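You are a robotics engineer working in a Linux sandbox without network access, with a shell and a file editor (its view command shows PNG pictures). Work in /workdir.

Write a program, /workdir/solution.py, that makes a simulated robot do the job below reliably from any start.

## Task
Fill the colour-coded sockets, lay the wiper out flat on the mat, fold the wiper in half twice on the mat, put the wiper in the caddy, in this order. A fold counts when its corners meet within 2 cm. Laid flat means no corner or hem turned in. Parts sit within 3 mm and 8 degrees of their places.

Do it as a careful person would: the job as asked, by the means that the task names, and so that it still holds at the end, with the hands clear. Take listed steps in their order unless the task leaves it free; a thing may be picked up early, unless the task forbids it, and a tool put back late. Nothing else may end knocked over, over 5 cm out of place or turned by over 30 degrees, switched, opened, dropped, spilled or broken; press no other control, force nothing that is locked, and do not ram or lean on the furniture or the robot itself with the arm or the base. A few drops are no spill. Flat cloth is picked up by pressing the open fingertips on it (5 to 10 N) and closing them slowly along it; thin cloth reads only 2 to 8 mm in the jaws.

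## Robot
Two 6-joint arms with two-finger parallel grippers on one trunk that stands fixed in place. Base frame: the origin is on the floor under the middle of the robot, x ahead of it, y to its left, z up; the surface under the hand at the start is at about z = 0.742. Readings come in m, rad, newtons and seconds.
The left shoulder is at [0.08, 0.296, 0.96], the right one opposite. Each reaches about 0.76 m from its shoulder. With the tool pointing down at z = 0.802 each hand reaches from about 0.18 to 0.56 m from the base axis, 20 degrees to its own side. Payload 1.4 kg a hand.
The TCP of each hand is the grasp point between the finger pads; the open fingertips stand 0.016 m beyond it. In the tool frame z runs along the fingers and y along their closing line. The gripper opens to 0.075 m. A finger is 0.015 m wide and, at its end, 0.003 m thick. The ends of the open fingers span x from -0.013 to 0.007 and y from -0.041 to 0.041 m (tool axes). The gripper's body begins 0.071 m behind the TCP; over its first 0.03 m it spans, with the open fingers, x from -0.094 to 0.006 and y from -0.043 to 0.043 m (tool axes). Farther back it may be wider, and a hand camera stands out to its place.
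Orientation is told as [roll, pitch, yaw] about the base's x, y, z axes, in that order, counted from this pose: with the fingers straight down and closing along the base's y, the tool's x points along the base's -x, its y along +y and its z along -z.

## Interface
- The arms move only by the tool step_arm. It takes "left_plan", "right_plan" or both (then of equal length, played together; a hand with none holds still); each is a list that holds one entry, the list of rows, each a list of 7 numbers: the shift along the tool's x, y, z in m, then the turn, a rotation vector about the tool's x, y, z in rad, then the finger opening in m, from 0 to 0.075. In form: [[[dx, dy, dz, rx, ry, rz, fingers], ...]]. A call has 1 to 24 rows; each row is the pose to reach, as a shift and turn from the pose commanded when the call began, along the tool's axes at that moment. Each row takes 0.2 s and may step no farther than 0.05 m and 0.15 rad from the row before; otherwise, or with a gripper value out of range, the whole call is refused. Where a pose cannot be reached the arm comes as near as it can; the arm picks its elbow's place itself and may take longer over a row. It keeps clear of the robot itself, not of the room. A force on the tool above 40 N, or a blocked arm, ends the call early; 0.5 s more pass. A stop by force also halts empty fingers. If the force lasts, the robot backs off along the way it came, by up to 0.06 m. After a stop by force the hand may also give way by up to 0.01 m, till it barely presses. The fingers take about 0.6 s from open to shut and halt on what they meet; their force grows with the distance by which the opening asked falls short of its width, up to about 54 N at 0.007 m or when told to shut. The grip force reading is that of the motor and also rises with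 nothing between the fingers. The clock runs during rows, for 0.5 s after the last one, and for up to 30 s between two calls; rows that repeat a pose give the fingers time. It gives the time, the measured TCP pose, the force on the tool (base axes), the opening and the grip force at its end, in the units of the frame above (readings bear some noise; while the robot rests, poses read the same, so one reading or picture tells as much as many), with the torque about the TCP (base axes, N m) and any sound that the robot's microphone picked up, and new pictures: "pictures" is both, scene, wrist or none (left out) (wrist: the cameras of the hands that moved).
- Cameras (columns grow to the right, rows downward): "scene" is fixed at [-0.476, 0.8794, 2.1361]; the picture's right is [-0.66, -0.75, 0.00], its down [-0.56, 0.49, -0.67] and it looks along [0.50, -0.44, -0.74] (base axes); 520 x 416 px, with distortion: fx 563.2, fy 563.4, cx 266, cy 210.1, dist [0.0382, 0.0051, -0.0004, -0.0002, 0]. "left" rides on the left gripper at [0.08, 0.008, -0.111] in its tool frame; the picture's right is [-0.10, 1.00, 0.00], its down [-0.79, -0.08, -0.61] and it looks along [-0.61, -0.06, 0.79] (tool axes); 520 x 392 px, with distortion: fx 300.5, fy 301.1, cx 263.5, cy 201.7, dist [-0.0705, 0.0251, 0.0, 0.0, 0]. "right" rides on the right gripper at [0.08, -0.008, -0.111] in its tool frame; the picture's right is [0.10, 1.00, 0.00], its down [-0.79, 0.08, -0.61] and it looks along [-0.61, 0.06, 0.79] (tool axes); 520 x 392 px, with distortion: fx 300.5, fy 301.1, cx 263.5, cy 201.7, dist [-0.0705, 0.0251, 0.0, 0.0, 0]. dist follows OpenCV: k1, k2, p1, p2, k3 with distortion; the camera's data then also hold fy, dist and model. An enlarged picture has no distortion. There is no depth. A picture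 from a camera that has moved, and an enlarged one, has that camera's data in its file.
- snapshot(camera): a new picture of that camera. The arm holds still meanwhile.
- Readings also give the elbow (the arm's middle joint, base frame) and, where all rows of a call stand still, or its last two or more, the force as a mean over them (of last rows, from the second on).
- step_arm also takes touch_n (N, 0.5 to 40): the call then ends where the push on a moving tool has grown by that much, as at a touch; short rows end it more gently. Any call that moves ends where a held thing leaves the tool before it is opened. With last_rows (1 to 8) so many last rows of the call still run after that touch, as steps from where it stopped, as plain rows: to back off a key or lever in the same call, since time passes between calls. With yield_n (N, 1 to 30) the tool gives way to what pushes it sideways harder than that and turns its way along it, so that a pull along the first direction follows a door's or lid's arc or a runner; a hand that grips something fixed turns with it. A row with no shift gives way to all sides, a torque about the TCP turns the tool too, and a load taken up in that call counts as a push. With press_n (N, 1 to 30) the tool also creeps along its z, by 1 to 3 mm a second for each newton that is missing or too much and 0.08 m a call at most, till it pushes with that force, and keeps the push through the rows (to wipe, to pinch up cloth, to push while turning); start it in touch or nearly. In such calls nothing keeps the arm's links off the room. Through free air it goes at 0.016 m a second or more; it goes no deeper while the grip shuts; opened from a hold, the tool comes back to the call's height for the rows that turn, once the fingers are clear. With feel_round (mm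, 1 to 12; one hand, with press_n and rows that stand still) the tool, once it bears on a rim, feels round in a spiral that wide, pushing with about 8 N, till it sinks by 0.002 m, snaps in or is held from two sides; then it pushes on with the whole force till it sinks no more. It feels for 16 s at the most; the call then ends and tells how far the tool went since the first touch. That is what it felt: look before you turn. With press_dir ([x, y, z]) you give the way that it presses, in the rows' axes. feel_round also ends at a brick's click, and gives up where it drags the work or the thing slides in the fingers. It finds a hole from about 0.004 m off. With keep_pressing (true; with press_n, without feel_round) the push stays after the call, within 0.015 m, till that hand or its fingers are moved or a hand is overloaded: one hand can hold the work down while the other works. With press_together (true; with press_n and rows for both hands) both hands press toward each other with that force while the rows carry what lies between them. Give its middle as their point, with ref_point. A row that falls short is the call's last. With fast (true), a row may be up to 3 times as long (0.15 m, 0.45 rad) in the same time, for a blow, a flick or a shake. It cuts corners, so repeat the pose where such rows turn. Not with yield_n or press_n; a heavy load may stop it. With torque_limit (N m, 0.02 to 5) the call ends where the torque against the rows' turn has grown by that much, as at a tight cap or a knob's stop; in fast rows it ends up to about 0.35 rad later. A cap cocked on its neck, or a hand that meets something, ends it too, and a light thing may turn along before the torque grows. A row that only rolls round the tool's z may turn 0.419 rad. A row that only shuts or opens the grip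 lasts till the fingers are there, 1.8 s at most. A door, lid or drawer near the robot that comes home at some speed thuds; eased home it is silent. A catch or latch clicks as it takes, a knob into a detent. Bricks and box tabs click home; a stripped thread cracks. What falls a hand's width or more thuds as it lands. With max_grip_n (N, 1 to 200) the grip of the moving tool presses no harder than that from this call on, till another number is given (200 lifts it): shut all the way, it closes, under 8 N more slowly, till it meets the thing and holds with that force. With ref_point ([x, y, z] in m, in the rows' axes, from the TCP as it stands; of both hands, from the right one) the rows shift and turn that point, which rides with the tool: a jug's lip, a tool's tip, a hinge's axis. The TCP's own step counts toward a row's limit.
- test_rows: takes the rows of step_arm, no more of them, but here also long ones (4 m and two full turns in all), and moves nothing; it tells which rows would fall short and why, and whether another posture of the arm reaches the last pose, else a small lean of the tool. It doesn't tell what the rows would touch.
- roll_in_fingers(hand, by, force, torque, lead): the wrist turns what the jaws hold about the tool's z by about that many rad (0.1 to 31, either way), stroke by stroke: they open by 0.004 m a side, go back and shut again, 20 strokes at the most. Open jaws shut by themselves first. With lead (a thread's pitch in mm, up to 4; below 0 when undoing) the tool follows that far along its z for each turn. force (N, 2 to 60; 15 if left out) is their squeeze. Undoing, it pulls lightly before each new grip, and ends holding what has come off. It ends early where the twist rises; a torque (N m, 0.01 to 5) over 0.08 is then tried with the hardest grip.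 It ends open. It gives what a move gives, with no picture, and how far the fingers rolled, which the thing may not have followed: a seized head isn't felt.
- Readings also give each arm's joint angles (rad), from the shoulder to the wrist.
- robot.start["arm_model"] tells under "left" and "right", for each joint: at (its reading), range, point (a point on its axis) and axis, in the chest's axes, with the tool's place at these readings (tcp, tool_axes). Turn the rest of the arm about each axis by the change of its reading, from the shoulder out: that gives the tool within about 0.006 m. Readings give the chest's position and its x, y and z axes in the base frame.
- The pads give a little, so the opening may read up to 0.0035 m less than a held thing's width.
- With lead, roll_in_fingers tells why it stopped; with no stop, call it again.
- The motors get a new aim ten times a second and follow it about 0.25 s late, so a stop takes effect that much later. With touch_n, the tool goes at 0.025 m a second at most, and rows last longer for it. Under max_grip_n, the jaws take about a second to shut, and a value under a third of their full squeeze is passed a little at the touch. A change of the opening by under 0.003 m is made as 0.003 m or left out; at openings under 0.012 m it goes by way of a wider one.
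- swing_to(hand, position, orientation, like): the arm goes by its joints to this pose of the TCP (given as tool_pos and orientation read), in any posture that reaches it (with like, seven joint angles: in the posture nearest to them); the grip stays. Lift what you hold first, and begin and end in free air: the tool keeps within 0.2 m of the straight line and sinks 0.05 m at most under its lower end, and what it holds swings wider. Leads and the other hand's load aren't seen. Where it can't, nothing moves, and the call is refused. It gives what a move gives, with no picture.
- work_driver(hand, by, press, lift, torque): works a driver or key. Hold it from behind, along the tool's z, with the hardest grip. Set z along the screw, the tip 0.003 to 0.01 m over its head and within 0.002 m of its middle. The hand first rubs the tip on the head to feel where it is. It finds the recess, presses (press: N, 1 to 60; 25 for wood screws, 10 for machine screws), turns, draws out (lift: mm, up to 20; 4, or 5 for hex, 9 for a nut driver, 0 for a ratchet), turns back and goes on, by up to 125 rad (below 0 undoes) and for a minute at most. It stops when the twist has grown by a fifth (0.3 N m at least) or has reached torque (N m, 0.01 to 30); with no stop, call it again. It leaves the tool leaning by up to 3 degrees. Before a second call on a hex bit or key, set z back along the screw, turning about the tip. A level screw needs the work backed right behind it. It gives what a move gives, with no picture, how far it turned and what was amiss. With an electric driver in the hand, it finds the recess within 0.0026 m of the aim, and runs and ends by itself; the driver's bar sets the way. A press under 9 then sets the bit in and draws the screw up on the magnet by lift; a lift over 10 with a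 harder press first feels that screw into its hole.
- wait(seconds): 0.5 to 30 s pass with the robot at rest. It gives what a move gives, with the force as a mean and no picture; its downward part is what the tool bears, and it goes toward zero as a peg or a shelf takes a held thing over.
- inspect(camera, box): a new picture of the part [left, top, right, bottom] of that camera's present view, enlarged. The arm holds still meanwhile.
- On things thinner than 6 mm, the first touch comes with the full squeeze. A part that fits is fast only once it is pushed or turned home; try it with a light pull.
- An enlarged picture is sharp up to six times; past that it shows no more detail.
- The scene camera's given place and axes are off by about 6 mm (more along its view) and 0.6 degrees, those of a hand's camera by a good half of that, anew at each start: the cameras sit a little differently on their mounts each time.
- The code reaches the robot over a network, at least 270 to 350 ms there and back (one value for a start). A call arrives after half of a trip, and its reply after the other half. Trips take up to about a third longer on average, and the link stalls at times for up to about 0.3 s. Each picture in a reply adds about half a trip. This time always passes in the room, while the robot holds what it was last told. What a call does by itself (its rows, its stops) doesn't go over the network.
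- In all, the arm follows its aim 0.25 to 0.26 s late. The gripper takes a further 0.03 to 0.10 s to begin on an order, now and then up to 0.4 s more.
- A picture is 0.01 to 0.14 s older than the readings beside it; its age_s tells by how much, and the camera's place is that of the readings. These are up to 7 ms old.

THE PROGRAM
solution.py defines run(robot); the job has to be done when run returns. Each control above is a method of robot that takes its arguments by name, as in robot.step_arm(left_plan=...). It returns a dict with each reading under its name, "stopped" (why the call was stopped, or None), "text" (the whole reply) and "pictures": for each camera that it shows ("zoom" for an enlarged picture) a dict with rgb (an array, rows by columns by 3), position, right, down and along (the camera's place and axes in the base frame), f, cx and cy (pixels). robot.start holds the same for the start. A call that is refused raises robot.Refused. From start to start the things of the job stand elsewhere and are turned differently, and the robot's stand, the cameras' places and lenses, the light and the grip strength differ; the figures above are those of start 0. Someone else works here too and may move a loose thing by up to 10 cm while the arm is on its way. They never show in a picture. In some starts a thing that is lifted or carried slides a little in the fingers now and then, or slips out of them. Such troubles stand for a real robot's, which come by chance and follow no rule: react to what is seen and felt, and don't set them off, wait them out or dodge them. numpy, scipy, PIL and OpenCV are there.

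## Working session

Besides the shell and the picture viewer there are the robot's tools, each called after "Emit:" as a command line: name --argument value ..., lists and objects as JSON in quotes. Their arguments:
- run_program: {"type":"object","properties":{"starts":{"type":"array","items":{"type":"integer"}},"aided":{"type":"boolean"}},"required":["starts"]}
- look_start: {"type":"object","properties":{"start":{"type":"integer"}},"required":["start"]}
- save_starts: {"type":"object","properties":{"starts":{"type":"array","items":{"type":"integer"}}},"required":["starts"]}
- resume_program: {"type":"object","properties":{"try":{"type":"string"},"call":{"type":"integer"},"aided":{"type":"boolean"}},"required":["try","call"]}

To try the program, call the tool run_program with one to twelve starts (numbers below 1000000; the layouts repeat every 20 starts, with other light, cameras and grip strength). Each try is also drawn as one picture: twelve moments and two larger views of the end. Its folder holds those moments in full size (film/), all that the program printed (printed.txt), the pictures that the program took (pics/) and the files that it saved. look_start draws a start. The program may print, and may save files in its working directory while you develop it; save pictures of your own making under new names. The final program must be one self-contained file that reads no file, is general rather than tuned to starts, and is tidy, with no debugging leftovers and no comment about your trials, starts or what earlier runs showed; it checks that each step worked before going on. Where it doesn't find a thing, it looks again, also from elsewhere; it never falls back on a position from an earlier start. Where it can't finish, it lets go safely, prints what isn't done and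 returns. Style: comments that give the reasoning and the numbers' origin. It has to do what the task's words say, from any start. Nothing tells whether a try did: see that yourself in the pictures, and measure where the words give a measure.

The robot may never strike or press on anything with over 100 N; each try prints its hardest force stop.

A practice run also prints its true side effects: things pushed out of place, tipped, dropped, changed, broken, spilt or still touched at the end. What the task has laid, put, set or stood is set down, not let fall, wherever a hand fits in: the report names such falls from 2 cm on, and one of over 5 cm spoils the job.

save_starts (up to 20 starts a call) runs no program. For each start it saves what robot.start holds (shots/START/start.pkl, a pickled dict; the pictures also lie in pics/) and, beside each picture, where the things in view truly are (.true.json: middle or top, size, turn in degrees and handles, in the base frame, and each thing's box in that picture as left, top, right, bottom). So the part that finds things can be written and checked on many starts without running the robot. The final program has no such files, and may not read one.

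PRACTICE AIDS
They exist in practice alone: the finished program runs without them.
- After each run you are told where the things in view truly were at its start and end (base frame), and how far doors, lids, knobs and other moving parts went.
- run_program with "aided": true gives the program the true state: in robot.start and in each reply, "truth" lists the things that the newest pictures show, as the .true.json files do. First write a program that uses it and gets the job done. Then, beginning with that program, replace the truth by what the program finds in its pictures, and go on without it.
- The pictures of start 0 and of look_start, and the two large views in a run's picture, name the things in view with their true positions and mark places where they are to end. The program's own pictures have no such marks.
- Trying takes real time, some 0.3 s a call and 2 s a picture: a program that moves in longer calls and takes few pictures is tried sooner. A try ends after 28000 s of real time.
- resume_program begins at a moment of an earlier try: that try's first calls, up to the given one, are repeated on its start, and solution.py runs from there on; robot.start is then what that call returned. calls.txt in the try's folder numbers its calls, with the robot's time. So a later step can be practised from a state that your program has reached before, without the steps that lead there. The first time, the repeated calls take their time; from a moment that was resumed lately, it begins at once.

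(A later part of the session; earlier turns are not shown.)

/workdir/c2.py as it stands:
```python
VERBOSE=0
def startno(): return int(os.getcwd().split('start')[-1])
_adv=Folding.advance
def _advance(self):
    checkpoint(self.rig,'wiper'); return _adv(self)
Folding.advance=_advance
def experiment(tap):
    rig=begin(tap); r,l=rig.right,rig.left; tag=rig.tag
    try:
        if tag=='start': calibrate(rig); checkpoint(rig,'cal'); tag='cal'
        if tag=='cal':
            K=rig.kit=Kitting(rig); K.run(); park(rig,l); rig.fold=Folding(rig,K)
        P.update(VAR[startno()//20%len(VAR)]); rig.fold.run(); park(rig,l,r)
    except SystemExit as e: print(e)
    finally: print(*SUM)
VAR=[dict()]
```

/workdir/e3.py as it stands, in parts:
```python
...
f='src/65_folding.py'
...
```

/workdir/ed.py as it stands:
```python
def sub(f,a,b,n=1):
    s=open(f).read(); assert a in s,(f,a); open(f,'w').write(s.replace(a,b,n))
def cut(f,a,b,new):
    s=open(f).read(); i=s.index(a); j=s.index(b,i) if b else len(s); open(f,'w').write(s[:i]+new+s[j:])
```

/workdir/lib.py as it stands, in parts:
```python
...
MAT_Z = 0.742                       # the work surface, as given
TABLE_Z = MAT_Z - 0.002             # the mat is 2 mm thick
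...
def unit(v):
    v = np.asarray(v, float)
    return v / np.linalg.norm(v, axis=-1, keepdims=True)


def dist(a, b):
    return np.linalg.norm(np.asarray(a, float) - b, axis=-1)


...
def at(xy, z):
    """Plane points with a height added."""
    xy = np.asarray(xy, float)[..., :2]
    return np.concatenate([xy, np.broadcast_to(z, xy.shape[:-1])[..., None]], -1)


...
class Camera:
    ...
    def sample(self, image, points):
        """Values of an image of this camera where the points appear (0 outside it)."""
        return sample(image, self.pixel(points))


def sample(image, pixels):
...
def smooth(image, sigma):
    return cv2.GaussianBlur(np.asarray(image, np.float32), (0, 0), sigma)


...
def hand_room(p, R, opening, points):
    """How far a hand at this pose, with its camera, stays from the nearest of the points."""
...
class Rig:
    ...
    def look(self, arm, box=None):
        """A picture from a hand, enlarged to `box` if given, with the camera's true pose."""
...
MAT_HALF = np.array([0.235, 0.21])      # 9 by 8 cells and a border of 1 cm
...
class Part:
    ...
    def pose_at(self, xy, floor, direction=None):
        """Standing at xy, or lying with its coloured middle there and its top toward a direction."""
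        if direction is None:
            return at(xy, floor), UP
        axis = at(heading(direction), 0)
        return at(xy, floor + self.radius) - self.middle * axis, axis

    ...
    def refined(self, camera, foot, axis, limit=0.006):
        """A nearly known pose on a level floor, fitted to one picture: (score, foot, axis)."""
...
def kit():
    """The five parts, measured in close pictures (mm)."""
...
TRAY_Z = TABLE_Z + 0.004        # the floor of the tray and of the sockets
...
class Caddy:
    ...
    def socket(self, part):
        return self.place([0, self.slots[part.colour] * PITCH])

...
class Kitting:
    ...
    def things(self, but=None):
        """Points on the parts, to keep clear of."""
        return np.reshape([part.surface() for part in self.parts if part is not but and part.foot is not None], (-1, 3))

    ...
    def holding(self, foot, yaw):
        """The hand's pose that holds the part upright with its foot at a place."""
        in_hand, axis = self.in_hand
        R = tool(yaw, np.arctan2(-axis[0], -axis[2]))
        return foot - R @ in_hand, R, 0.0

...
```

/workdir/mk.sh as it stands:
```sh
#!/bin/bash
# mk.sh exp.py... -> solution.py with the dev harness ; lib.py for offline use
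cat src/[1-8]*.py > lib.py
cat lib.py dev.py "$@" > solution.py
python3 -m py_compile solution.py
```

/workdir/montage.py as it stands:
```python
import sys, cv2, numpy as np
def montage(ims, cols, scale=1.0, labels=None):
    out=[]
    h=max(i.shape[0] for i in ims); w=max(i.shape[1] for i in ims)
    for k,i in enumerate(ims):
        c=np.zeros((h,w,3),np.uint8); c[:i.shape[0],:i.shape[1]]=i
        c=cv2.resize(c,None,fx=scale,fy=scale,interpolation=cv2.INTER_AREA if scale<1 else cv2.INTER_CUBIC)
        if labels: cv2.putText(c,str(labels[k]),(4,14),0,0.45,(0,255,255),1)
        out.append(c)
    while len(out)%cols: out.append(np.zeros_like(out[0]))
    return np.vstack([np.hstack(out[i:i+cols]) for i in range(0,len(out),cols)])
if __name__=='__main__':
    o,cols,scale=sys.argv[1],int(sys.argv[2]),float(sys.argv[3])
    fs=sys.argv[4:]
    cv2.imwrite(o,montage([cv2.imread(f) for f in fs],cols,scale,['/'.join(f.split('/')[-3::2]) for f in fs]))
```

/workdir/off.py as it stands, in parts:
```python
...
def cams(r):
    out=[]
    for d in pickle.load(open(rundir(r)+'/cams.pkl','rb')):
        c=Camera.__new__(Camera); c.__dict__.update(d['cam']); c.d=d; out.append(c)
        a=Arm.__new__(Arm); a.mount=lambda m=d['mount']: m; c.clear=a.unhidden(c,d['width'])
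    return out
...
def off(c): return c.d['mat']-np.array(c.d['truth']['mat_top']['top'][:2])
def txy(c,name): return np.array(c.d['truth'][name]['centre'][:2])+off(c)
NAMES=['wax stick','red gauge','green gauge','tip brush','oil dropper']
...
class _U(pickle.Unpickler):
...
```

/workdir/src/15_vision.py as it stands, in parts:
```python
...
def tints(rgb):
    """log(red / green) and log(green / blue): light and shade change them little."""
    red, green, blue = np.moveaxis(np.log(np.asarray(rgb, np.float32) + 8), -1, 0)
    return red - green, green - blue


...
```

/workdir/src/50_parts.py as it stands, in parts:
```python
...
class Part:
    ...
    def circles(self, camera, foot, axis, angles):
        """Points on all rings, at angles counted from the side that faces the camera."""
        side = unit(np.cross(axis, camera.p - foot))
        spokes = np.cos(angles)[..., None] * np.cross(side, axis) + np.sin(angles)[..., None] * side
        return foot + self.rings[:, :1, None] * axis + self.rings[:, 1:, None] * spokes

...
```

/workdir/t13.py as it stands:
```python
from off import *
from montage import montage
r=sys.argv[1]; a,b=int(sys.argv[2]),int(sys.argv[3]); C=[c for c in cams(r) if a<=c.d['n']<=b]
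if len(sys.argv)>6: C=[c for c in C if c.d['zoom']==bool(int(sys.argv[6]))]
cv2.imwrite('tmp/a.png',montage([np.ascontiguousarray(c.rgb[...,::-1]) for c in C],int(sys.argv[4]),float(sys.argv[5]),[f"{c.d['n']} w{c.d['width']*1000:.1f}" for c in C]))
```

View /workdir/tmp/a.png

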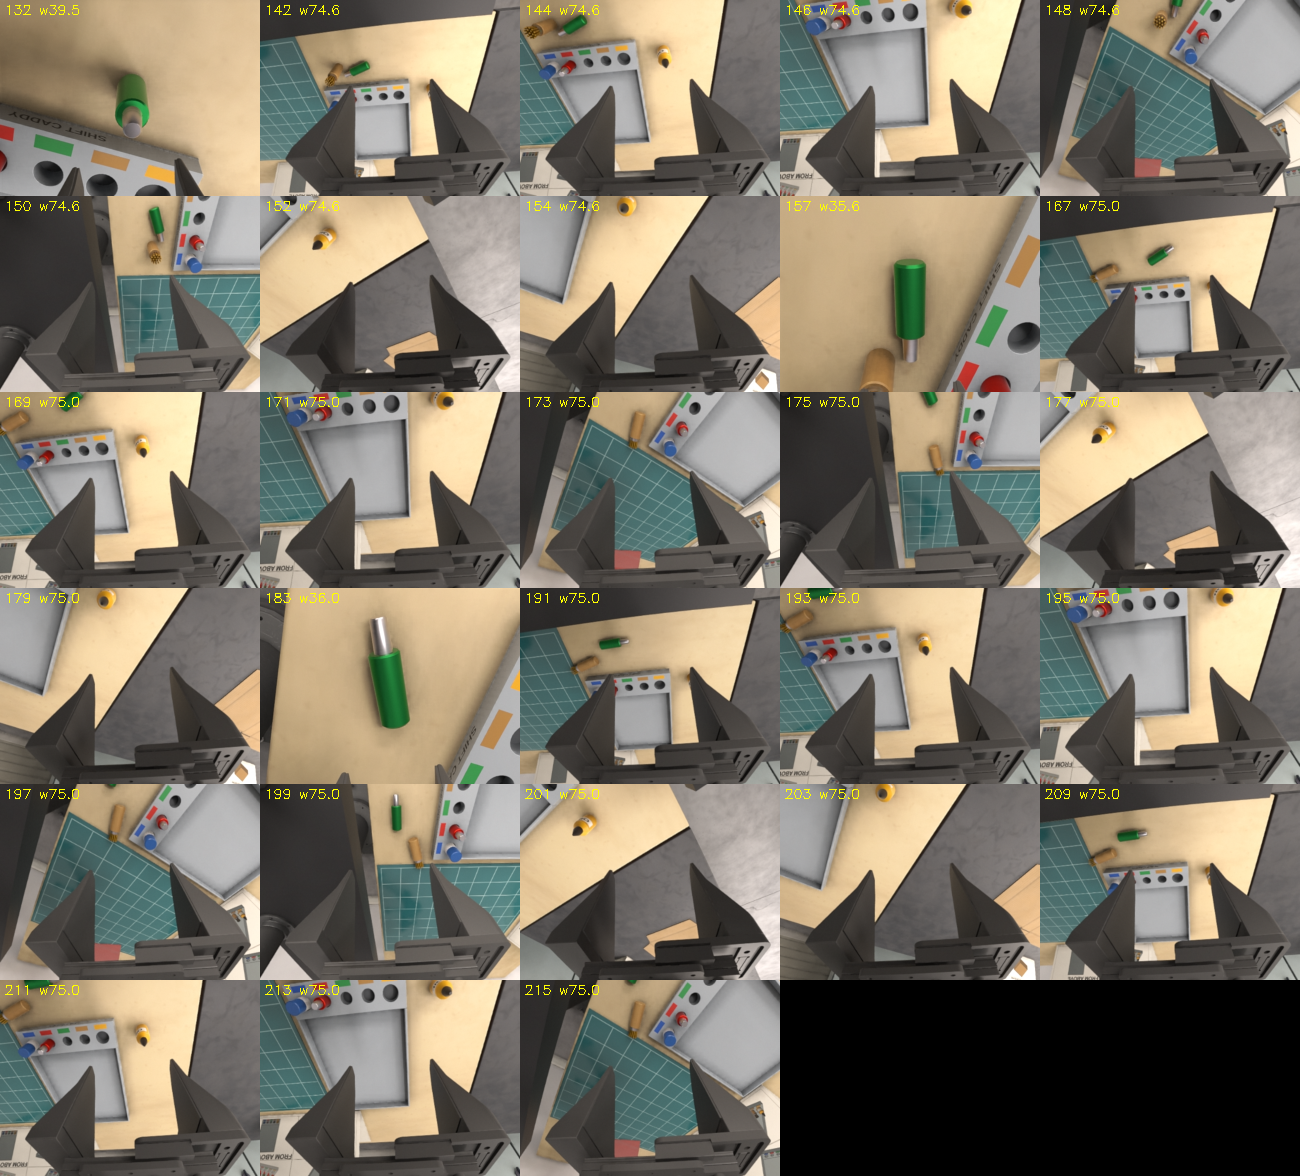

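```bash
cd /workdir && python3 - <<'EOF'
import pickle,numpy as np
L=pickle.load(open('runs/103_start13/log.pkl','rb'))
for i,(n,k,o) in enumerate(L):
    if n=='test_rows' and 200<i<208: print(i,o['text'][:330])
    if 'short' in o.get('text','') and n!='test_rows': print(i,n,o['left_tool_pos'],o['left_orientation'],o['text'][:300])
for i,(n,k,o) in list(enumerate(L))[244:282]:
    if 'left_tool_pos' in o and n=='step_arm':
        t={t['name']:t for t in o.get('truth') or []}
        print(i,np.round(o['left_tool_pos'],3),np.round(o['left_orientation'],1),round(o['left_finger_gap']*1e3),(o['stopped'] or '')[:40],*[np.round(t[n]['centre'],3) for n in ('tip brush',) if n in t])
EOF
python3 t13.py 103_start13 240 345 4 0.6 1
```

```text
204 left hand would fall short: row 2 (row 2: the arm would meet the robot's body; short by 0.055 m and 0.0 rad; no clear posture reaches the last pose from here; it does with the tool turned by [-0.192, 0.175, 0.0] rad about the base axes)
205 left hand would fall short: row 2 (row 2: the arm would meet the robot's body; short by 0.057 m and 0.0 rad; no clear posture reaches the last pose from here; it does with the tool turned by [-0.017, 0.262, -0.017] rad about the base axes)
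425 step_arm [0.2542, -0.1023, 0.8268] [-0.038, -0.593, 0.551] time_s: 728.4
left_tool_pos: [0.2542, -0.1023, 0.8268]
left_orientation: [-0.038, -0.593, 0.551]
left_ft_force: [0.0, 1.0, 0.0]
left_torque: [0.03, 0.04, 0.0]
left_finger_gap: 0.0353
left_grasp_force: 0.0
left_joint angles: [1.248, 0.838, 0.0, 1.271, 1.14, 2.155, 1.819]
left_elbow: [0.1289, 0.0949, 
483 step_arm [0.2547, -0.0984, 0.8268] [-0.017, -0.597, 0.642] time_s: 836.1
left_tool_pos: [0.2547, -0.0984, 0.8268]
left_orientation: [-0.017, -0.597, 0.642]
left_ft_force: [0.5, 1.7, 2.4]
left_torque: [-0.21, 0.24, -0.05]
left_finger_gap: 0.0361
left_grasp_force: 0.1
left_joint angles: [1.241, 0.888, 0.0, 1.183, 1.257, 2.142, 1.934]
left_elbow: [0.133, 0.087
244 [0.269 0.136 0.781] [-0.  -0.  -1.2] 38  [0.279 0.123 0.751]
245 [0.268 0.136 0.76 ] [-0.  -0.  -1.2] 38  [0.279 0.123 0.751]
246 [0.268 0.137 0.759] [-0.  -0.  -1.2] 20  [0.278 0.123 0.751]
247 [0.269 0.137 0.772] [-0.  -0.  -1.2] 20  [0.279 0.123 0.764]
248 [ 0.315 -0.025  0.78 ] [-0.  -0.  -0.9] 20  [ 0.332 -0.033  0.769]
249 [ 0.316 -0.025  0.775] [-0.   0.   0.7] 20  [ 0.332 -0.009  0.762]
250 [ 0.317 -0.027  0.766] [-0.   0.   0.7] 20  [ 0.334 -0.011  0.754]
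251 [ 0.316 -0.027  0.766] [-0.   0.   0.7] 38  [ 0.333 -0.011  0.753]
252 [ 0.317 -0.024  0.867] [-0.   0.   0.7] 38  [ 0.333 -0.011  0.753]
253 [ 0.316 -0.024  0.869] [-0.  -0.  -0.9] 38  [ 0.333 -0.011  0.753]
254 [ 0.316 -0.025  0.868] [-0.   0.   0.7] 38  [ 0.333 -0.011  0.753]
256 [ 0.307 -0.03   0.813] [-0.  -0.7  0.7] 38  [ 0.333 -0.011  0.753]
257 [ 0.307 -0.032  0.808] [-0.  -0.7  0.8] 38  [ 0.333 -0.011  0.753]
258 [ 0.306 -0.031  0.783] [-0.  -0.7  0.8] 38  [ 0.333 -0.011  0.753]
259 [ 0.306 -0.032  0.762] [-0.  -0.7  0.8] 38  [ 0.333 -0.011  0.753]
260 [ 0.306 -0.031  0.762] [-0.  -0.7  0.7] 20  [ 0.333 -0.01   0.753]
261 [ 0.305 -0.029  0.803] [-0.  -0.7  0.7] 20  [ 0.333 -0.009  0.793]
262 [ 0.328 -0.016  0.813] [-0.   0.8  0.7] 20  [ 0.321 -0.022  0.779]
263 [ 0.328 -0.017  0.812] [-0.   0.8  0.7] 20  [ 0.321 -0.022  0.778]
264 [ 0.33  -0.017  0.811] [-0.   0.9  0.7] 20  [ 0.322 -0.021  0.778]
265 [ 0.33  -0.017  0.813] [-0.   0.9  0.8] 38  [ 0.321 -0.024  0.778]
266 [ 0.327 -0.015  0.864] [0.  0.9 0.8] 38  [ 0.321 -0.024  0.778]
267 [ 0.318 -0.024  0.868] [-0.   0.   0.7] 38  [ 0.321 -0.024  0.778]
269 [ 0.318 -0.028  0.87 ] [-0.   0.   0.4] 42  [ 0.321 -0.024  0.778]
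271 [ 0.321 -0.028  0.84 ] [-0.   0.   0.4] 42  [ 0.321 -0.024  0.778]
272 [ 0.32  -0.028  0.814] [-0.   0.   0.4] 42  [ 0.321 -0.024  0.778]
273 [ 0.322 -0.027  0.793] [-0.   0.   0.4] 42  [ 0.321 -0.024  0.778]
274 [ 0.322 -0.026  0.793] [-0.   0.   0.4] 21  [ 0.321 -0.024  0.778]
275 [0.361 0.204 0.868] [-0.   0.   0.3] 21  [0.358 0.204 0.855]
276 [0.374 0.261 0.828] [-0.  -0.   0.3] 21  [0.371 0.26  0.816]
278 [0.329 0.046 0.807] [-0.   0.   0.3] 21  [0.329 0.049 0.793]
279 [ 0.317 -0.025  0.806] [-0.1  0.   0.3] 21  [ 0.318 -0.021  0.79 ]
280 [ 0.318 -0.027  0.793] [-0.1  0.   0.3] 21  [ 0.318 -0.023  0.778]
281 [ 0.317 -0.026  0.792] [-0.   0.   0.3] 38  [ 0.318 -0.023  0.778]
```

View /workdir/tmp/a.png

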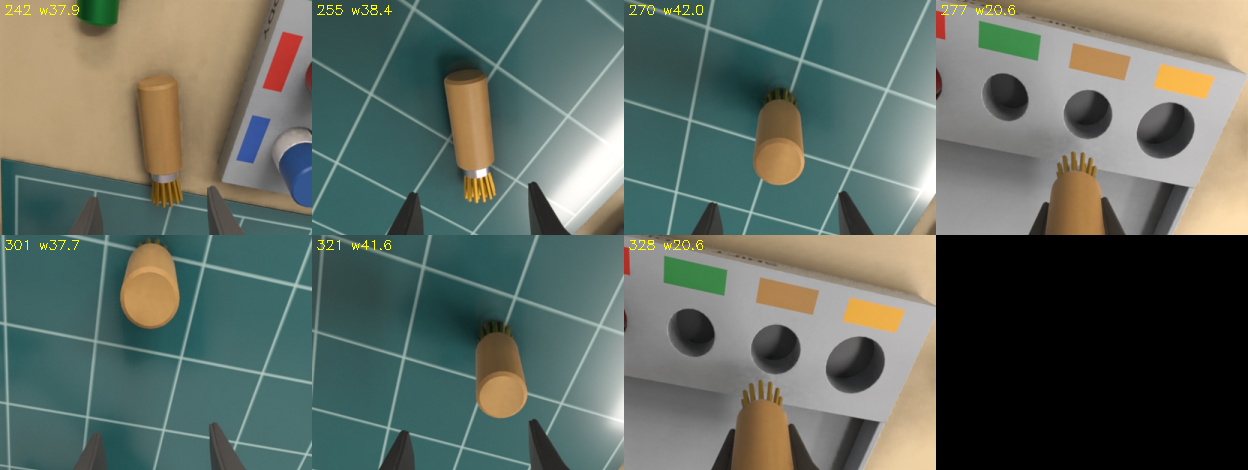

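```bash
cd /workdir && sed -n 1,161p src/50_parts.py; cat src/15_vision.py
```

```text
# ---------------------------------------------------------------------------------------------
# The parts and the caddy, and how they are found
# ---------------------------------------------------------------------------------------------

class Part:
    """A round part.  Its pose is its foot's middle and the direction from there to its top."""

    def __init__(self, name, colour, rings, paint, crisp):
        self.name, self.colour = name, colour
        self.rings = np.array(rings) / 1000     # (height, radius) from the foot up
        self.paint = paint                      # between rings: 1 the code's colour, 0 another, 2 either
        self.crisp = crisp                      # the rings that show as sharp edges
        self.radius, self.height = self.rings[0, 1], self.rings[-1, 0]
        painted = [self.rings[i:i + 2, 0] for i, kind in enumerate(paint) if kind == 1]
        self.middle = (np.min(painted) + np.max(painted)) / 2
        self.foot = self.axis = None
        self.seated = False
        self.mishaps = 0

    def circles(self, camera, foot, axis, angles):
        """Points on all rings, at angles counted from the side that faces the camera."""
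        side = unit(np.cross(axis, camera.p - foot))
        spokes = np.cos(angles)[..., None] * np.cross(side, axis) + np.sin(angles)[..., None] * side
        return foot + self.rings[:, :1, None] * axis + self.rings[:, 1:, None] * spokes

    def wire(self, camera, foot, axis):
        """Its outline and the near halves of its rings, as fit_edges takes them."""
        away = np.linalg.norm(np.cross(axis, camera.p - foot))
        rim = np.arccos(np.minimum(self.rings[:, 1:] / away, 0.9))       # where the view grazes each ring
        arcs = [self.circles(camera, foot, axis, rim * np.linspace(-0.9, 0.9, 17) + d)[self.crisp] for d in (0, 0.01)]
        sides = self.circles(camera, foot, axis, rim * [-1, 1])
        edges = [[points.reshape(-1, 3) for points in arcs]]
        for i, length in enumerate(np.diff(self.rings[:, 0])):
            shares = np.linspace(0, 1, int(length / 0.002) + 2)[1:-1, None, None]
            edges.append([(sides[i] + (shares + d) * (sides[i + 1] - sides[i])).reshape(-1, 3) for d in (0, 0.01)])
        return tuple(np.concatenate(points) for points in zip(*edges))

    def surface(self):
        """Points about 1 cm apart on the part where it now is."""
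        heights = np.linspace(0, self.height, 9)
        radii = np.interp(heights, *self.rings.T)
        side = unit(np.cross(self.axis, [0.3, 0.5, 0.8]))
        spokes = turn(np.linspace(0, 2 * np.pi, 10, endpoint=False)[:, None] * self.axis) @ side
        spokes = np.r_[spokes, np.zeros((1, 3))]
        return (self.foot + heights[:, None, None] * self.axis + radii[:, None, None] * spokes).reshape(-1, 3)

    def sunk(self):
        """What shows of it when it stands in its socket."""
        other = copy.copy(self)
        other.rings = np.maximum(self.rings, [STRIP_Z - TRAY_Z, 0])
        return other

    def overlap(self, camera, foot, axis):
        """How well (0 to 1) a pose explains where a picture shows this part's colour.

        Also gives the share of the part that is in view, and the shift (pixels) that would help.
        """
        if not hasattr(camera, "colours"):
            camera.colours = colour_masks(camera.rgb)
        rings = camera.pixel(self.circles(camera, foot, axis, np.linspace(0, 2 * np.pi, 12, endpoint=False)))
        margin = 0.3 * np.ptp(rings[0], axis=0).max()
        low = np.clip(rings.min((0, 1)) - margin, 0, camera.clear.shape[::-1]).astype(int)
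        high = np.clip(rings.max((0, 1)) + margin, 0, camera.clear.shape[::-1]).astype(int)
        if not camera.inside(rings).any():
            return 0.0, 0.0, np.zeros(2)
        drawn = np.zeros((high - low)[::-1], np.uint8)
        for i in range(len(self.paint))[::1 if (camera.p - foot) @ axis > self.middle else -1]:    # far ones first
            hull = cv2.convexHull(np.round((rings[i:i + 2].reshape(-1, 2) - low) * 16).astype(np.int32))
            cv2.fillConvexPoly(drawn, hull, self.paint[i], shift=4)
        window = np.s_[low[1]:high[1], low[0]:high[0]]
        counts = camera.clear[window] & (drawn != 2)
        expected, seen = counts & (drawn == 1), counts & camera.colours[self.colour][window]
        pieces = ndimage.label(seen)[0]
        touching = np.unique(pieces[seen & (drawn > 0)])
        if len(touching):       # a patch that stands apart is another thing, such as the socket's label
            seen = np.isin(pieces, touching)
        in_view = sample(camera.clear, rings).mean() ** 2
        if not expected.any() or not seen.any():
            return 0.0, in_view, np.zeros(2)
        # The best shift lays the most of the colour where it belongs.
        half = np.array(drawn.shape) // 3
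        pattern = np.float32([0, 1, 0.4])[drawn]
        fits = cv2.matchTemplate(np.pad(seen, np.c_[half, half]).astype(np.float32), pattern, cv2.TM_CCORR)
        shift = (np.argwhere(fits > 0.98 * fits.max()).mean(0) - half)[::-1]
        return (expected & seen).sum() / (expected | seen).sum(), in_view, shift

    def pose_at(self, xy, floor, direction=None):
        """Standing at xy, or lying with its coloured middle there and its top toward a direction."""
        if direction is None:
            return at(xy, floor), UP
        axis = at(heading(direction), 0)
        return at(xy, floor + self.radius) - self.middle * axis, axis

    def centred(self, camera, foot, axis, limit):
        """Slides a pose level, by `limit` at most, onto the colour in a picture: (match, in view, foot)."""
        middle = start = foot + self.middle * axis
        for rounds in range(3):
            match, in_view, shift = self.overlap(camera, middle - self.middle * axis, axis)
            if match < 0.05 or rounds == 2:
                return match, in_view, middle - self.middle * axis
            step = at(camera.on_plane(camera.pixel(middle) + shift, start[2]) - start[:2], 0)
            middle = start + step * min(1, limit / (np.linalg.norm(step) + 1e-9))

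    def refined(self, camera, foot, axis, limit=0.006):
        """A nearly known pose on a level floor, fitted to one picture: (score, foot, axis)."""
        foot = self.centred(camera, foot, axis, limit)[2]
        middle = self.middle * axis

        def pose(x):
            turned = turn([0, 0, x[2]])
            return foot + [x[0], x[1], 0] + middle - turned @ middle, turned @ axis

        x, share = fit_edges(camera, lambda x: self.wire(camera, *pose(x)), [0, 0, 0], [0.003, 0.003, 0.2],
                             [0.004, 0.002, 0.001])
        return (self.overlap(camera, *pose(x))[0] + share) / 2, *pose(x)

    def locate(self, cameras, floor_at):
        """The pose, standing or lying, that agrees best with all the pictures; two Nones if none does.

        From one place a standing part can look like a lying one; from two it can't.
        """
        matches = []
        for camera in cameras:
            self.overlap(camera, camera.p + camera.R[:, 2], UP)
            mask = opened(camera.colours[self.colour] & camera.clear, 1)
            _, _, stats, middles = cv2.connectedComponentsWithStats(mask.astype(np.uint8))
            for area, pixel in zip(stats[1:, cv2.CC_STAT_AREA], middles[1:]):
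                distance = dist(at(camera.on_plane(pixel, TABLE_Z), TABLE_Z), camera.p)
                # The colour shows over 1.5 to 30 square cm, whichever way a part faces.
                if distance > 0.6 or not 1.5e-4 < area * (distance / camera.f) ** 2 < 30e-4:
                    continue
                for floor in {floor_at(camera.on_plane(pixel, TABLE_Z + z)) for z in (0.01, 0.025, 0.04)}:
                    for direction in (None, *np.arange(0, 2 * np.pi, np.pi / 8)):
                        xy = camera.on_plane(pixel, floor + (self.middle if direction is None else self.radius))
                        foot, axis = self.pose_at(xy, floor, direction)
                        match, in_view, foot = self.centred(camera, foot, axis, 0.02)
                        if match > 0.35 and in_view > 0.5 and floor_at(foot + self.middle * axis) == floor:
                            # Views agree to 5 mm.  A pose that few of them show starts with a doubt.
                            votes = [self.centred(other, foot, axis, 0.005)[:2] for other in cameras] + [(0.3, 0.4)]
                            votes, weights = np.transpose(votes)
                            matches.append((votes @ weights / weights.sum() + 0.1 * axis[2], camera, foot, axis))
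        # The colour alone doesn't tell top from foot; the edges of the whole shape do.
        fits = []
        for agreement, camera, foot, axis in sorted(matches, key=lambda match: -match[0])[:6]:
            score, foot, axis = self.refined(camera, foot, axis)
            fits.append((agreement + score, foot, axis))
        score, foot, axis = max(fits, key=lambda fit: fit[0], default=(0, None, None))
        return (foot, axis) if score > 0.95 else (None, None)       # true matches reach 1.2 to 1.8


def kit():
    """The five parts, measured in close pictures (mm)."""
    gauge = [(0, 9.9), (44, 9.9), (45, 5.5), (65, 5.5)], (1, 1, 0), [0, 1, 3]
    return [Part("wax stick", "blue", [(0, 11.4), (34.7, 11.4), (61, 11.4)], (0, 1), [0, 1, 2]),
            Part("red gauge", "red", *gauge), Part("green gauge", "green", *gauge),
            Part("tip brush", "brown", [(0, 11), (48.5, 11), (49.5, 8), (71, 9.7)], (1, 1, 2), [0, 1]),
            Part("oil dropper", "yellow", [(0, 13.5), (24, 13.5), (44, 13.5), (52, 13.5), (63, 6.5), (84, 2.7)],
                 (1, 2, 1, 1, 0), [0, 4])]



# ---------------------------------------------------------------------------------------------
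# Colours and edges
# ---------------------------------------------------------------------------------------------

def tints(rgb):
    """log(red / green) and log(green / blue): light and shade change them little."""
    red, green, blue = np.moveaxis(np.log(np.asarray(rgb, np.float32) + 8), -1, 0)
    return red - green, green - blue


def colour_masks(rgb):
    """Where a picture shows each of the five colours of the code.

    Their tints are about: red (1, 0.3), green (-0.5, 0.6), blue (-0.3, -0.4), yellow (0.3, 1),
    brown (0.25, 0.45).  Brown lies so near the table's (0.13, 0.22) that it is judged against it.
    """
    a, b = tints(smooth(rgb, 0.7))
    table = (a > 0.03) & (a < 0.2) & (b > 0.1) & (b < 0.32) & (rgb[..., 0] > 90)
    table_a, table_b = (np.median(a[table]), np.median(b[table])) if table.mean() > 0.03 else (0.13, 0.22)
    warmer = 0.5 * (a - table_a) + 0.87 * (b - table_b)
    yellow = (b > 0.48) & (a > 0.05) & (b - a > 0.3)
    return {"red": (a > 0.5) & (a > b), "green": (a < -0.08) & (b > 0.25), "blue": b < -0.17, "yellow": yellow,
            "brown": (warmer > 0.12) & (b <= 0.6) & (a > 0.35 * b) & (a < 1.1 * b)}


def edge_profile(camera, pixels, normals, reach):
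    """How sharply the colour changes along each normal, at half-pixel steps within `reach`."""
    if not hasattr(camera, "shades"):
        rgb = smooth(camera.rgb, 0.8)
        camera.shades = np.stack([0.7 * np.log(rgb.mean(-1) + 8), *tints(rgb)], -1)
    steps = np.arange(-reach - 1, reach + 1.01, 0.5)
    spots = pixels[:, None] + steps[:, None] * normals[:, None]
    shades = sample(camera.shades, spots)
    seen = sample(camera.clear, spots) > 0.99
    change = np.linalg.norm(shades[:, 4:] - shades[:, :-4], axis=-1)
    return steps[2:-2], change * (seen[:, 4:] & seen[:, :-4])


def fit_edges(camera, model, guess, spread, reaches):
    """Fits a wire model to the edges in a picture.

    model(x) gives points on its edges and points a little farther along them.  x stays near `guess`
    by `spread`; edges are sought within each of `reaches` (m) in turn.  Returns x and the share
    of the points in view that lie on an edge.
    """
    guess, spread = np.array(guess, float), np.array(spread, float)
    x, share = guess, 0.0
    for reach in reaches:
        points, onward = model(x)
        pixels = camera.pixel(points)
        normals = unit(across(camera.pixel(onward) - pixels) + 1e-9)
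        scale = camera.f / np.median(dist(points, camera.p))        # pixels per metre
        steps, change = edge_profile(camera, pixels, normals, max(2, round(reach * scale)))
        # Of two edges the nearer is the likelier, however strong the other is.
        peaks = (change[:, 1:-1] >= change[:, :-2]) & (change[:, 1:-1] > change[:, 2:]) & (change[:, 1:-1] > 0.04)
        worth = peaks * np.sqrt(np.minimum(change[:, 1:-1], 0.4)) * (1 - 0.5 * (steps[1:-1] / steps[-1]) ** 2)
        best, each = worth.argmax(1) + 1, np.arange(len(pixels))
        low, top, high = (change[each, best + k] for k in (-1, 0, 1))
        offsets = steps[best] + 0.25 * (high - low) / np.maximum(2 * top - low - high, 1e-6)
        found = worth.any(1)
        if found.sum() < 12:
            return x, 0.0
        targets = (pixels + offsets[:, None] * normals)[found]
        width = max(0.5, 0.2 * reach * scale)

        def gaps(x):
            return ((camera.pixel(model(x)[0][found]) - targets) * normals[found]).sum(1)

        def misfit(z):
            # Neighbouring points err alike, so each counts for a third.  Far ones are other edges.
            u = gaps(guess + z * spread) / width
            return np.r_[u / np.sqrt(3 * (1 + u * u / 2)), z]

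        x = guess + spread * least_squares(misfit, (x - guess) / spread, diff_step=None, max_nfev=6).x
        in_view = (sample(camera.clear, pixels) > 0.99).sum()
        share = (np.abs(gaps(x)) < max(0.8, 0.0004 * scale)).sum() / max(in_view, found.sum())
    return x, share
```

```bash
cd /workdir && cat > t31.py <<'EOF'
from off import *
import off
# flip test on close-ups of lying parts
for r in sorted(glob.glob('runs/*')):
    try: D=pickle.load(open(r+'/cams.pkl','rb'))
    except Exception: continue
    if not any(d['zoom'] and d['arm']=='left' and .03<d['width']<.045 and abs(d['pose'][0][2]-.85)<.01 and any(n in d['truth'] and d['truth'][n]['centre'][2]<.758 for n in NAMES) for d in D): continue
    try: C=cams(r)
    except Exception: continue
    for c in C:
        d=c.d
        if not(d['zoom'] and d['arm']=='left' and abs(d['pose'][0][2]-.85)<.01): continue
        for p in kit():
            t=d['truth'].get(p.name)
            if not t or t['centre'][2]>.758 or d['mat'] is None or 'mat_top' not in d['truth']: continue
            xy=txy(c,p.name)
            if dist(xy,d['pose'][0][:2])>.04: continue
            floor=MAT_Z if (np.abs(xy-d['mat'])<MAT_HALF).all() else TABLE_Z
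            best=max((p.refined(c,*p.pose_at(xy,floor,a),0.02) for a in np.arange(0,6.28,.39)),key=lambda f:f[0])
            s,foot,axis=best; s2=p.refined(c,foot+2*p.middle*axis,-axis,0.015)[0]
            print(r[5:],d['n'],p.name,round(s,2),round(s2,2),'centre err',round(dist((foot+axis*p.height/2)[:2],xy)*1e3))
seen=off._U(open('tmp/plans.pkl','rb')).load(); rig=list(seen.values())[0]; K=rig.kit
for part in K.parts:
    K.in_hand=(np.array([-.004,0,.029]),np.array([0,0,-1.]))
    print(part.name,K.caddy.slots[part.colour],[round(1e3*hand_room(*K.holding(at(K.caddy.socket(part),TRAY_Z),K.caddy.yaw+y)[:2],2*part.radius+.006,K.things(part)),1) for y in np.arange(-1.5,1.6,.3)])
EOF
timeout 550 python3 t31.py
```

```text
038_start16 125 green gauge 0.71 0.82 centre err 21
038_start16 139 green gauge 0.59 0.58 centre err 21
038_start16 195 green gauge 0.59 0.59 centre err 2
038_start16 207 green gauge 0.79 0.7 centre err 3
038_start16 221 green gauge 0.61 0.66 centre err 19
038_start16 235 green gauge 0.63 0.77 centre err 19
038_start16 247 green gauge 0.68 0.74 centre err 21
038_start16 261 green gauge 0.61 0.73 centre err 21
038_start16 295 green gauge 0.69 0.69 centre err 2
038_start16 307 green gauge 0.62 0.79 centre err 18
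039_start16 69 green gauge 0.69 0.74 centre err 20
103_start0 98 red gauge 0.72 0.62 centre err 2
103_start0 111 red gauge 0.75 0.7 centre err 1
103_start13 157 green gauge 0.71 0.62 centre err 2
103_start13 183 green gauge 0.67 0.62 centre err 4
103_start13 242 tip brush 0.81 0.77 centre err 1
103_start13 255 tip brush 0.8 0.8 centre err 2
103_start13 410 green gauge 0.71 0.62 centre err 1
103_start13 424 green gauge 0.73 0.7 centre err 1
103_start13 446 green gauge 0.75 0.67 centre err 1
103_start13 469 green gauge 0.74 0.69 centre err 1
103_start13 482 green gauge 0.76 0.71 centre err 1
wax stick -2 [np.float64(20.4), np.float64(15.4), np.float64(10.0), np.float64(6.2), np.float64(3.8), np.float64(5.8), np.float64(3.8), np.float64(0.0), np.float64(0.0), np.float64(0.0), np.float64(7.8)]
red gauge -1 [np.float64(1.8), np.float64(0.0), np.float64(0.0), np.float64(0.0), np.float64(0.7), np.float64(2.9), np.float64(0.8), np.float64(0.3), np.float64(0.0), np.float64(0.0), np.float64(6.3)]
green gauge 0 [np.float64(6.2), np.float64(0.0), np.float64(0.0), np.float64(0.4), np.float64(0.0), np.float64(1.3), np.float64(0.0), np.float64(0.0), np.float64(0.0), np.float64(0.0), np.float64(0.6)]
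tip brush 1 [np.float64(7.2), np.float64(0.0), np.float64(0.0), np.float64(0.0), np.float64(0.5), np.float64(2.8), np.float64(0.5), np.float64(0.0), np.float64(0.0), np.float64(0.0), np.float64(5.8)]
oil dropper 2 [np.float64(4.1), np.float64(0.0), np.float64(0.0), np.float64(0.0), np.float64(0.0), np.float64(0.0), np.float64(0.0), np.float64(0.9), np.float64(9.2), np.float64(14.6), np.float64(20.6)]
```

```bash
cd /workdir && python3 - <<'EOF'
from ed import *
sub('src/50_parts.py',"    def locate(self, cameras, floor_at):",'''    def stands_out(self, camera, foot, axis):
        """How much its unpainted sections differ from its paint and from the floor: little, if the pose is end for end."""
        rings = self.circles(camera, foot, axis, np.linspace(-0.6, 0.6, 5))
        points, painted = np.linspace(rings[:-1], rings[1:], 7, axis=1)[:, 1:-1], np.equal(self.paint, 1)
        beside = (self.radius + 0.008) * unit(np.cross(axis, camera.p - foot))
        own, *floors = (camera.sample(shades(camera), points[~painted] + k * beside) for k in (0, -1, 1))
        paint = np.median(camera.sample(shades(camera), points[painted]), (0, 1, 2))
        return np.min([dist(own, other) for other in (paint, *floors)], 0).mean()

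    def locate(self, cameras, floor_at):''')
sub('src/15_vision.py','''def edge_profile(camera, pixels, normals, reach):
    """How sharply the colour changes along each normal, at half-pixel steps within `reach`."""
    if not hasattr(camera, "shades"):
        rgb = smooth(camera.rgb, 0.8)
        camera.shades = np.stack([0.7 * np.log(rgb.mean(-1) + 8), *tints(rgb)], -1)
''','''def shades(camera):
    """Brightness and tints, scaled so that distances between them say how unlike two colours look."""
    if not hasattr(camera, "shades"):
        rgb = smooth(camera.rgb, 0.8)
        camera.shades = np.stack([0.7 * np.log(rgb.mean(-1) + 8), *tints(rgb)], -1)
    return camera.shades


def edge_profile(camera, pixels, normals, reach):
    """How sharply the colour changes along each normal, at half-pixel steps within `reach`."""
''')
sub('src/15_vision.py',"    shades = sample(camera.shades, spots)\n","    colours = sample(shades(camera), spots)\n")
sub('src/15_vision.py',"shades[:, 4:] - shades[:, :-4]","colours[:, 4:] - colours[:, :-4]")
sub('t31.py',"s2=p.refined(c,foot+2*p.middle*axis,-axis,0.015)[0]","s2,f2,a2=p.refined(c,foot+2*p.middle*axis,-axis,0.015)")
sub('t31.py',"'centre err'","'out',p.stands_out(c,foot,axis).round(2),p.stands_out(c,f2,a2).round(2),'err'")
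cut('t31.py',"seen=off",None,"")
EOF
./mk.sh cdev.py c2.py; timeout 550 python3 t31.py
```

```text
038_start16 125 green gauge 0.71 0.82 out 0.19 0.44 err 21
038_start16 139 green gauge 0.59 0.58 out 0.06 0.3 err 21
038_start16 195 green gauge 0.59 0.59 out 0.31 0.09 err 2
038_start16 207 green gauge 0.79 0.7 out 0.24 0.32 err 3
038_start16 221 green gauge 0.61 0.66 out 0.15 0.6 err 19
038_start16 235 green gauge 0.63 0.77 out 0.09 0.79 err 19
038_start16 247 green gauge 0.68 0.74 out 0.17 0.5 err 21
038_start16 261 green gauge 0.61 0.73 out 0.11 0.54 err 21
038_start16 295 green gauge 0.69 0.69 out 0.36 0.17 err 2
038_start16 307 green gauge 0.62 0.79 out 0.39 0.23 err 18
039_start16 69 green gauge 0.69 0.74 out 0.18 0.51 err 20
103_start0 98 red gauge 0.72 0.62 out 0.51 0.07 err 2
103_start0 111 red gauge 0.75 0.7 out 0.54 0.16 err 1
103_start13 157 green gauge 0.71 0.62 out 0.26 0.05 err 2
103_start13 183 green gauge 0.67 0.62 out 0.37 0.05 err 4
103_start13 242 tip brush 0.81 0.77 out 0.63 0.05 err 1
103_start13 255 tip brush 0.8 0.8 out 0.6 0.29 err 2
103_start13 410 green gauge 0.71 0.62 out 0.27 0.2 err 1
103_start13 424 green gauge 0.73 0.7 out 0.64 0.14 err 1
103_start13 446 green gauge 0.75 0.67 out 0.59 0.13 err 1
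103_start13 469 green gauge 0.74 0.69 out 0.62 0.12 err 1
103_start13 482 green gauge 0.76 0.71 out 0.65 0.12 err 1
```

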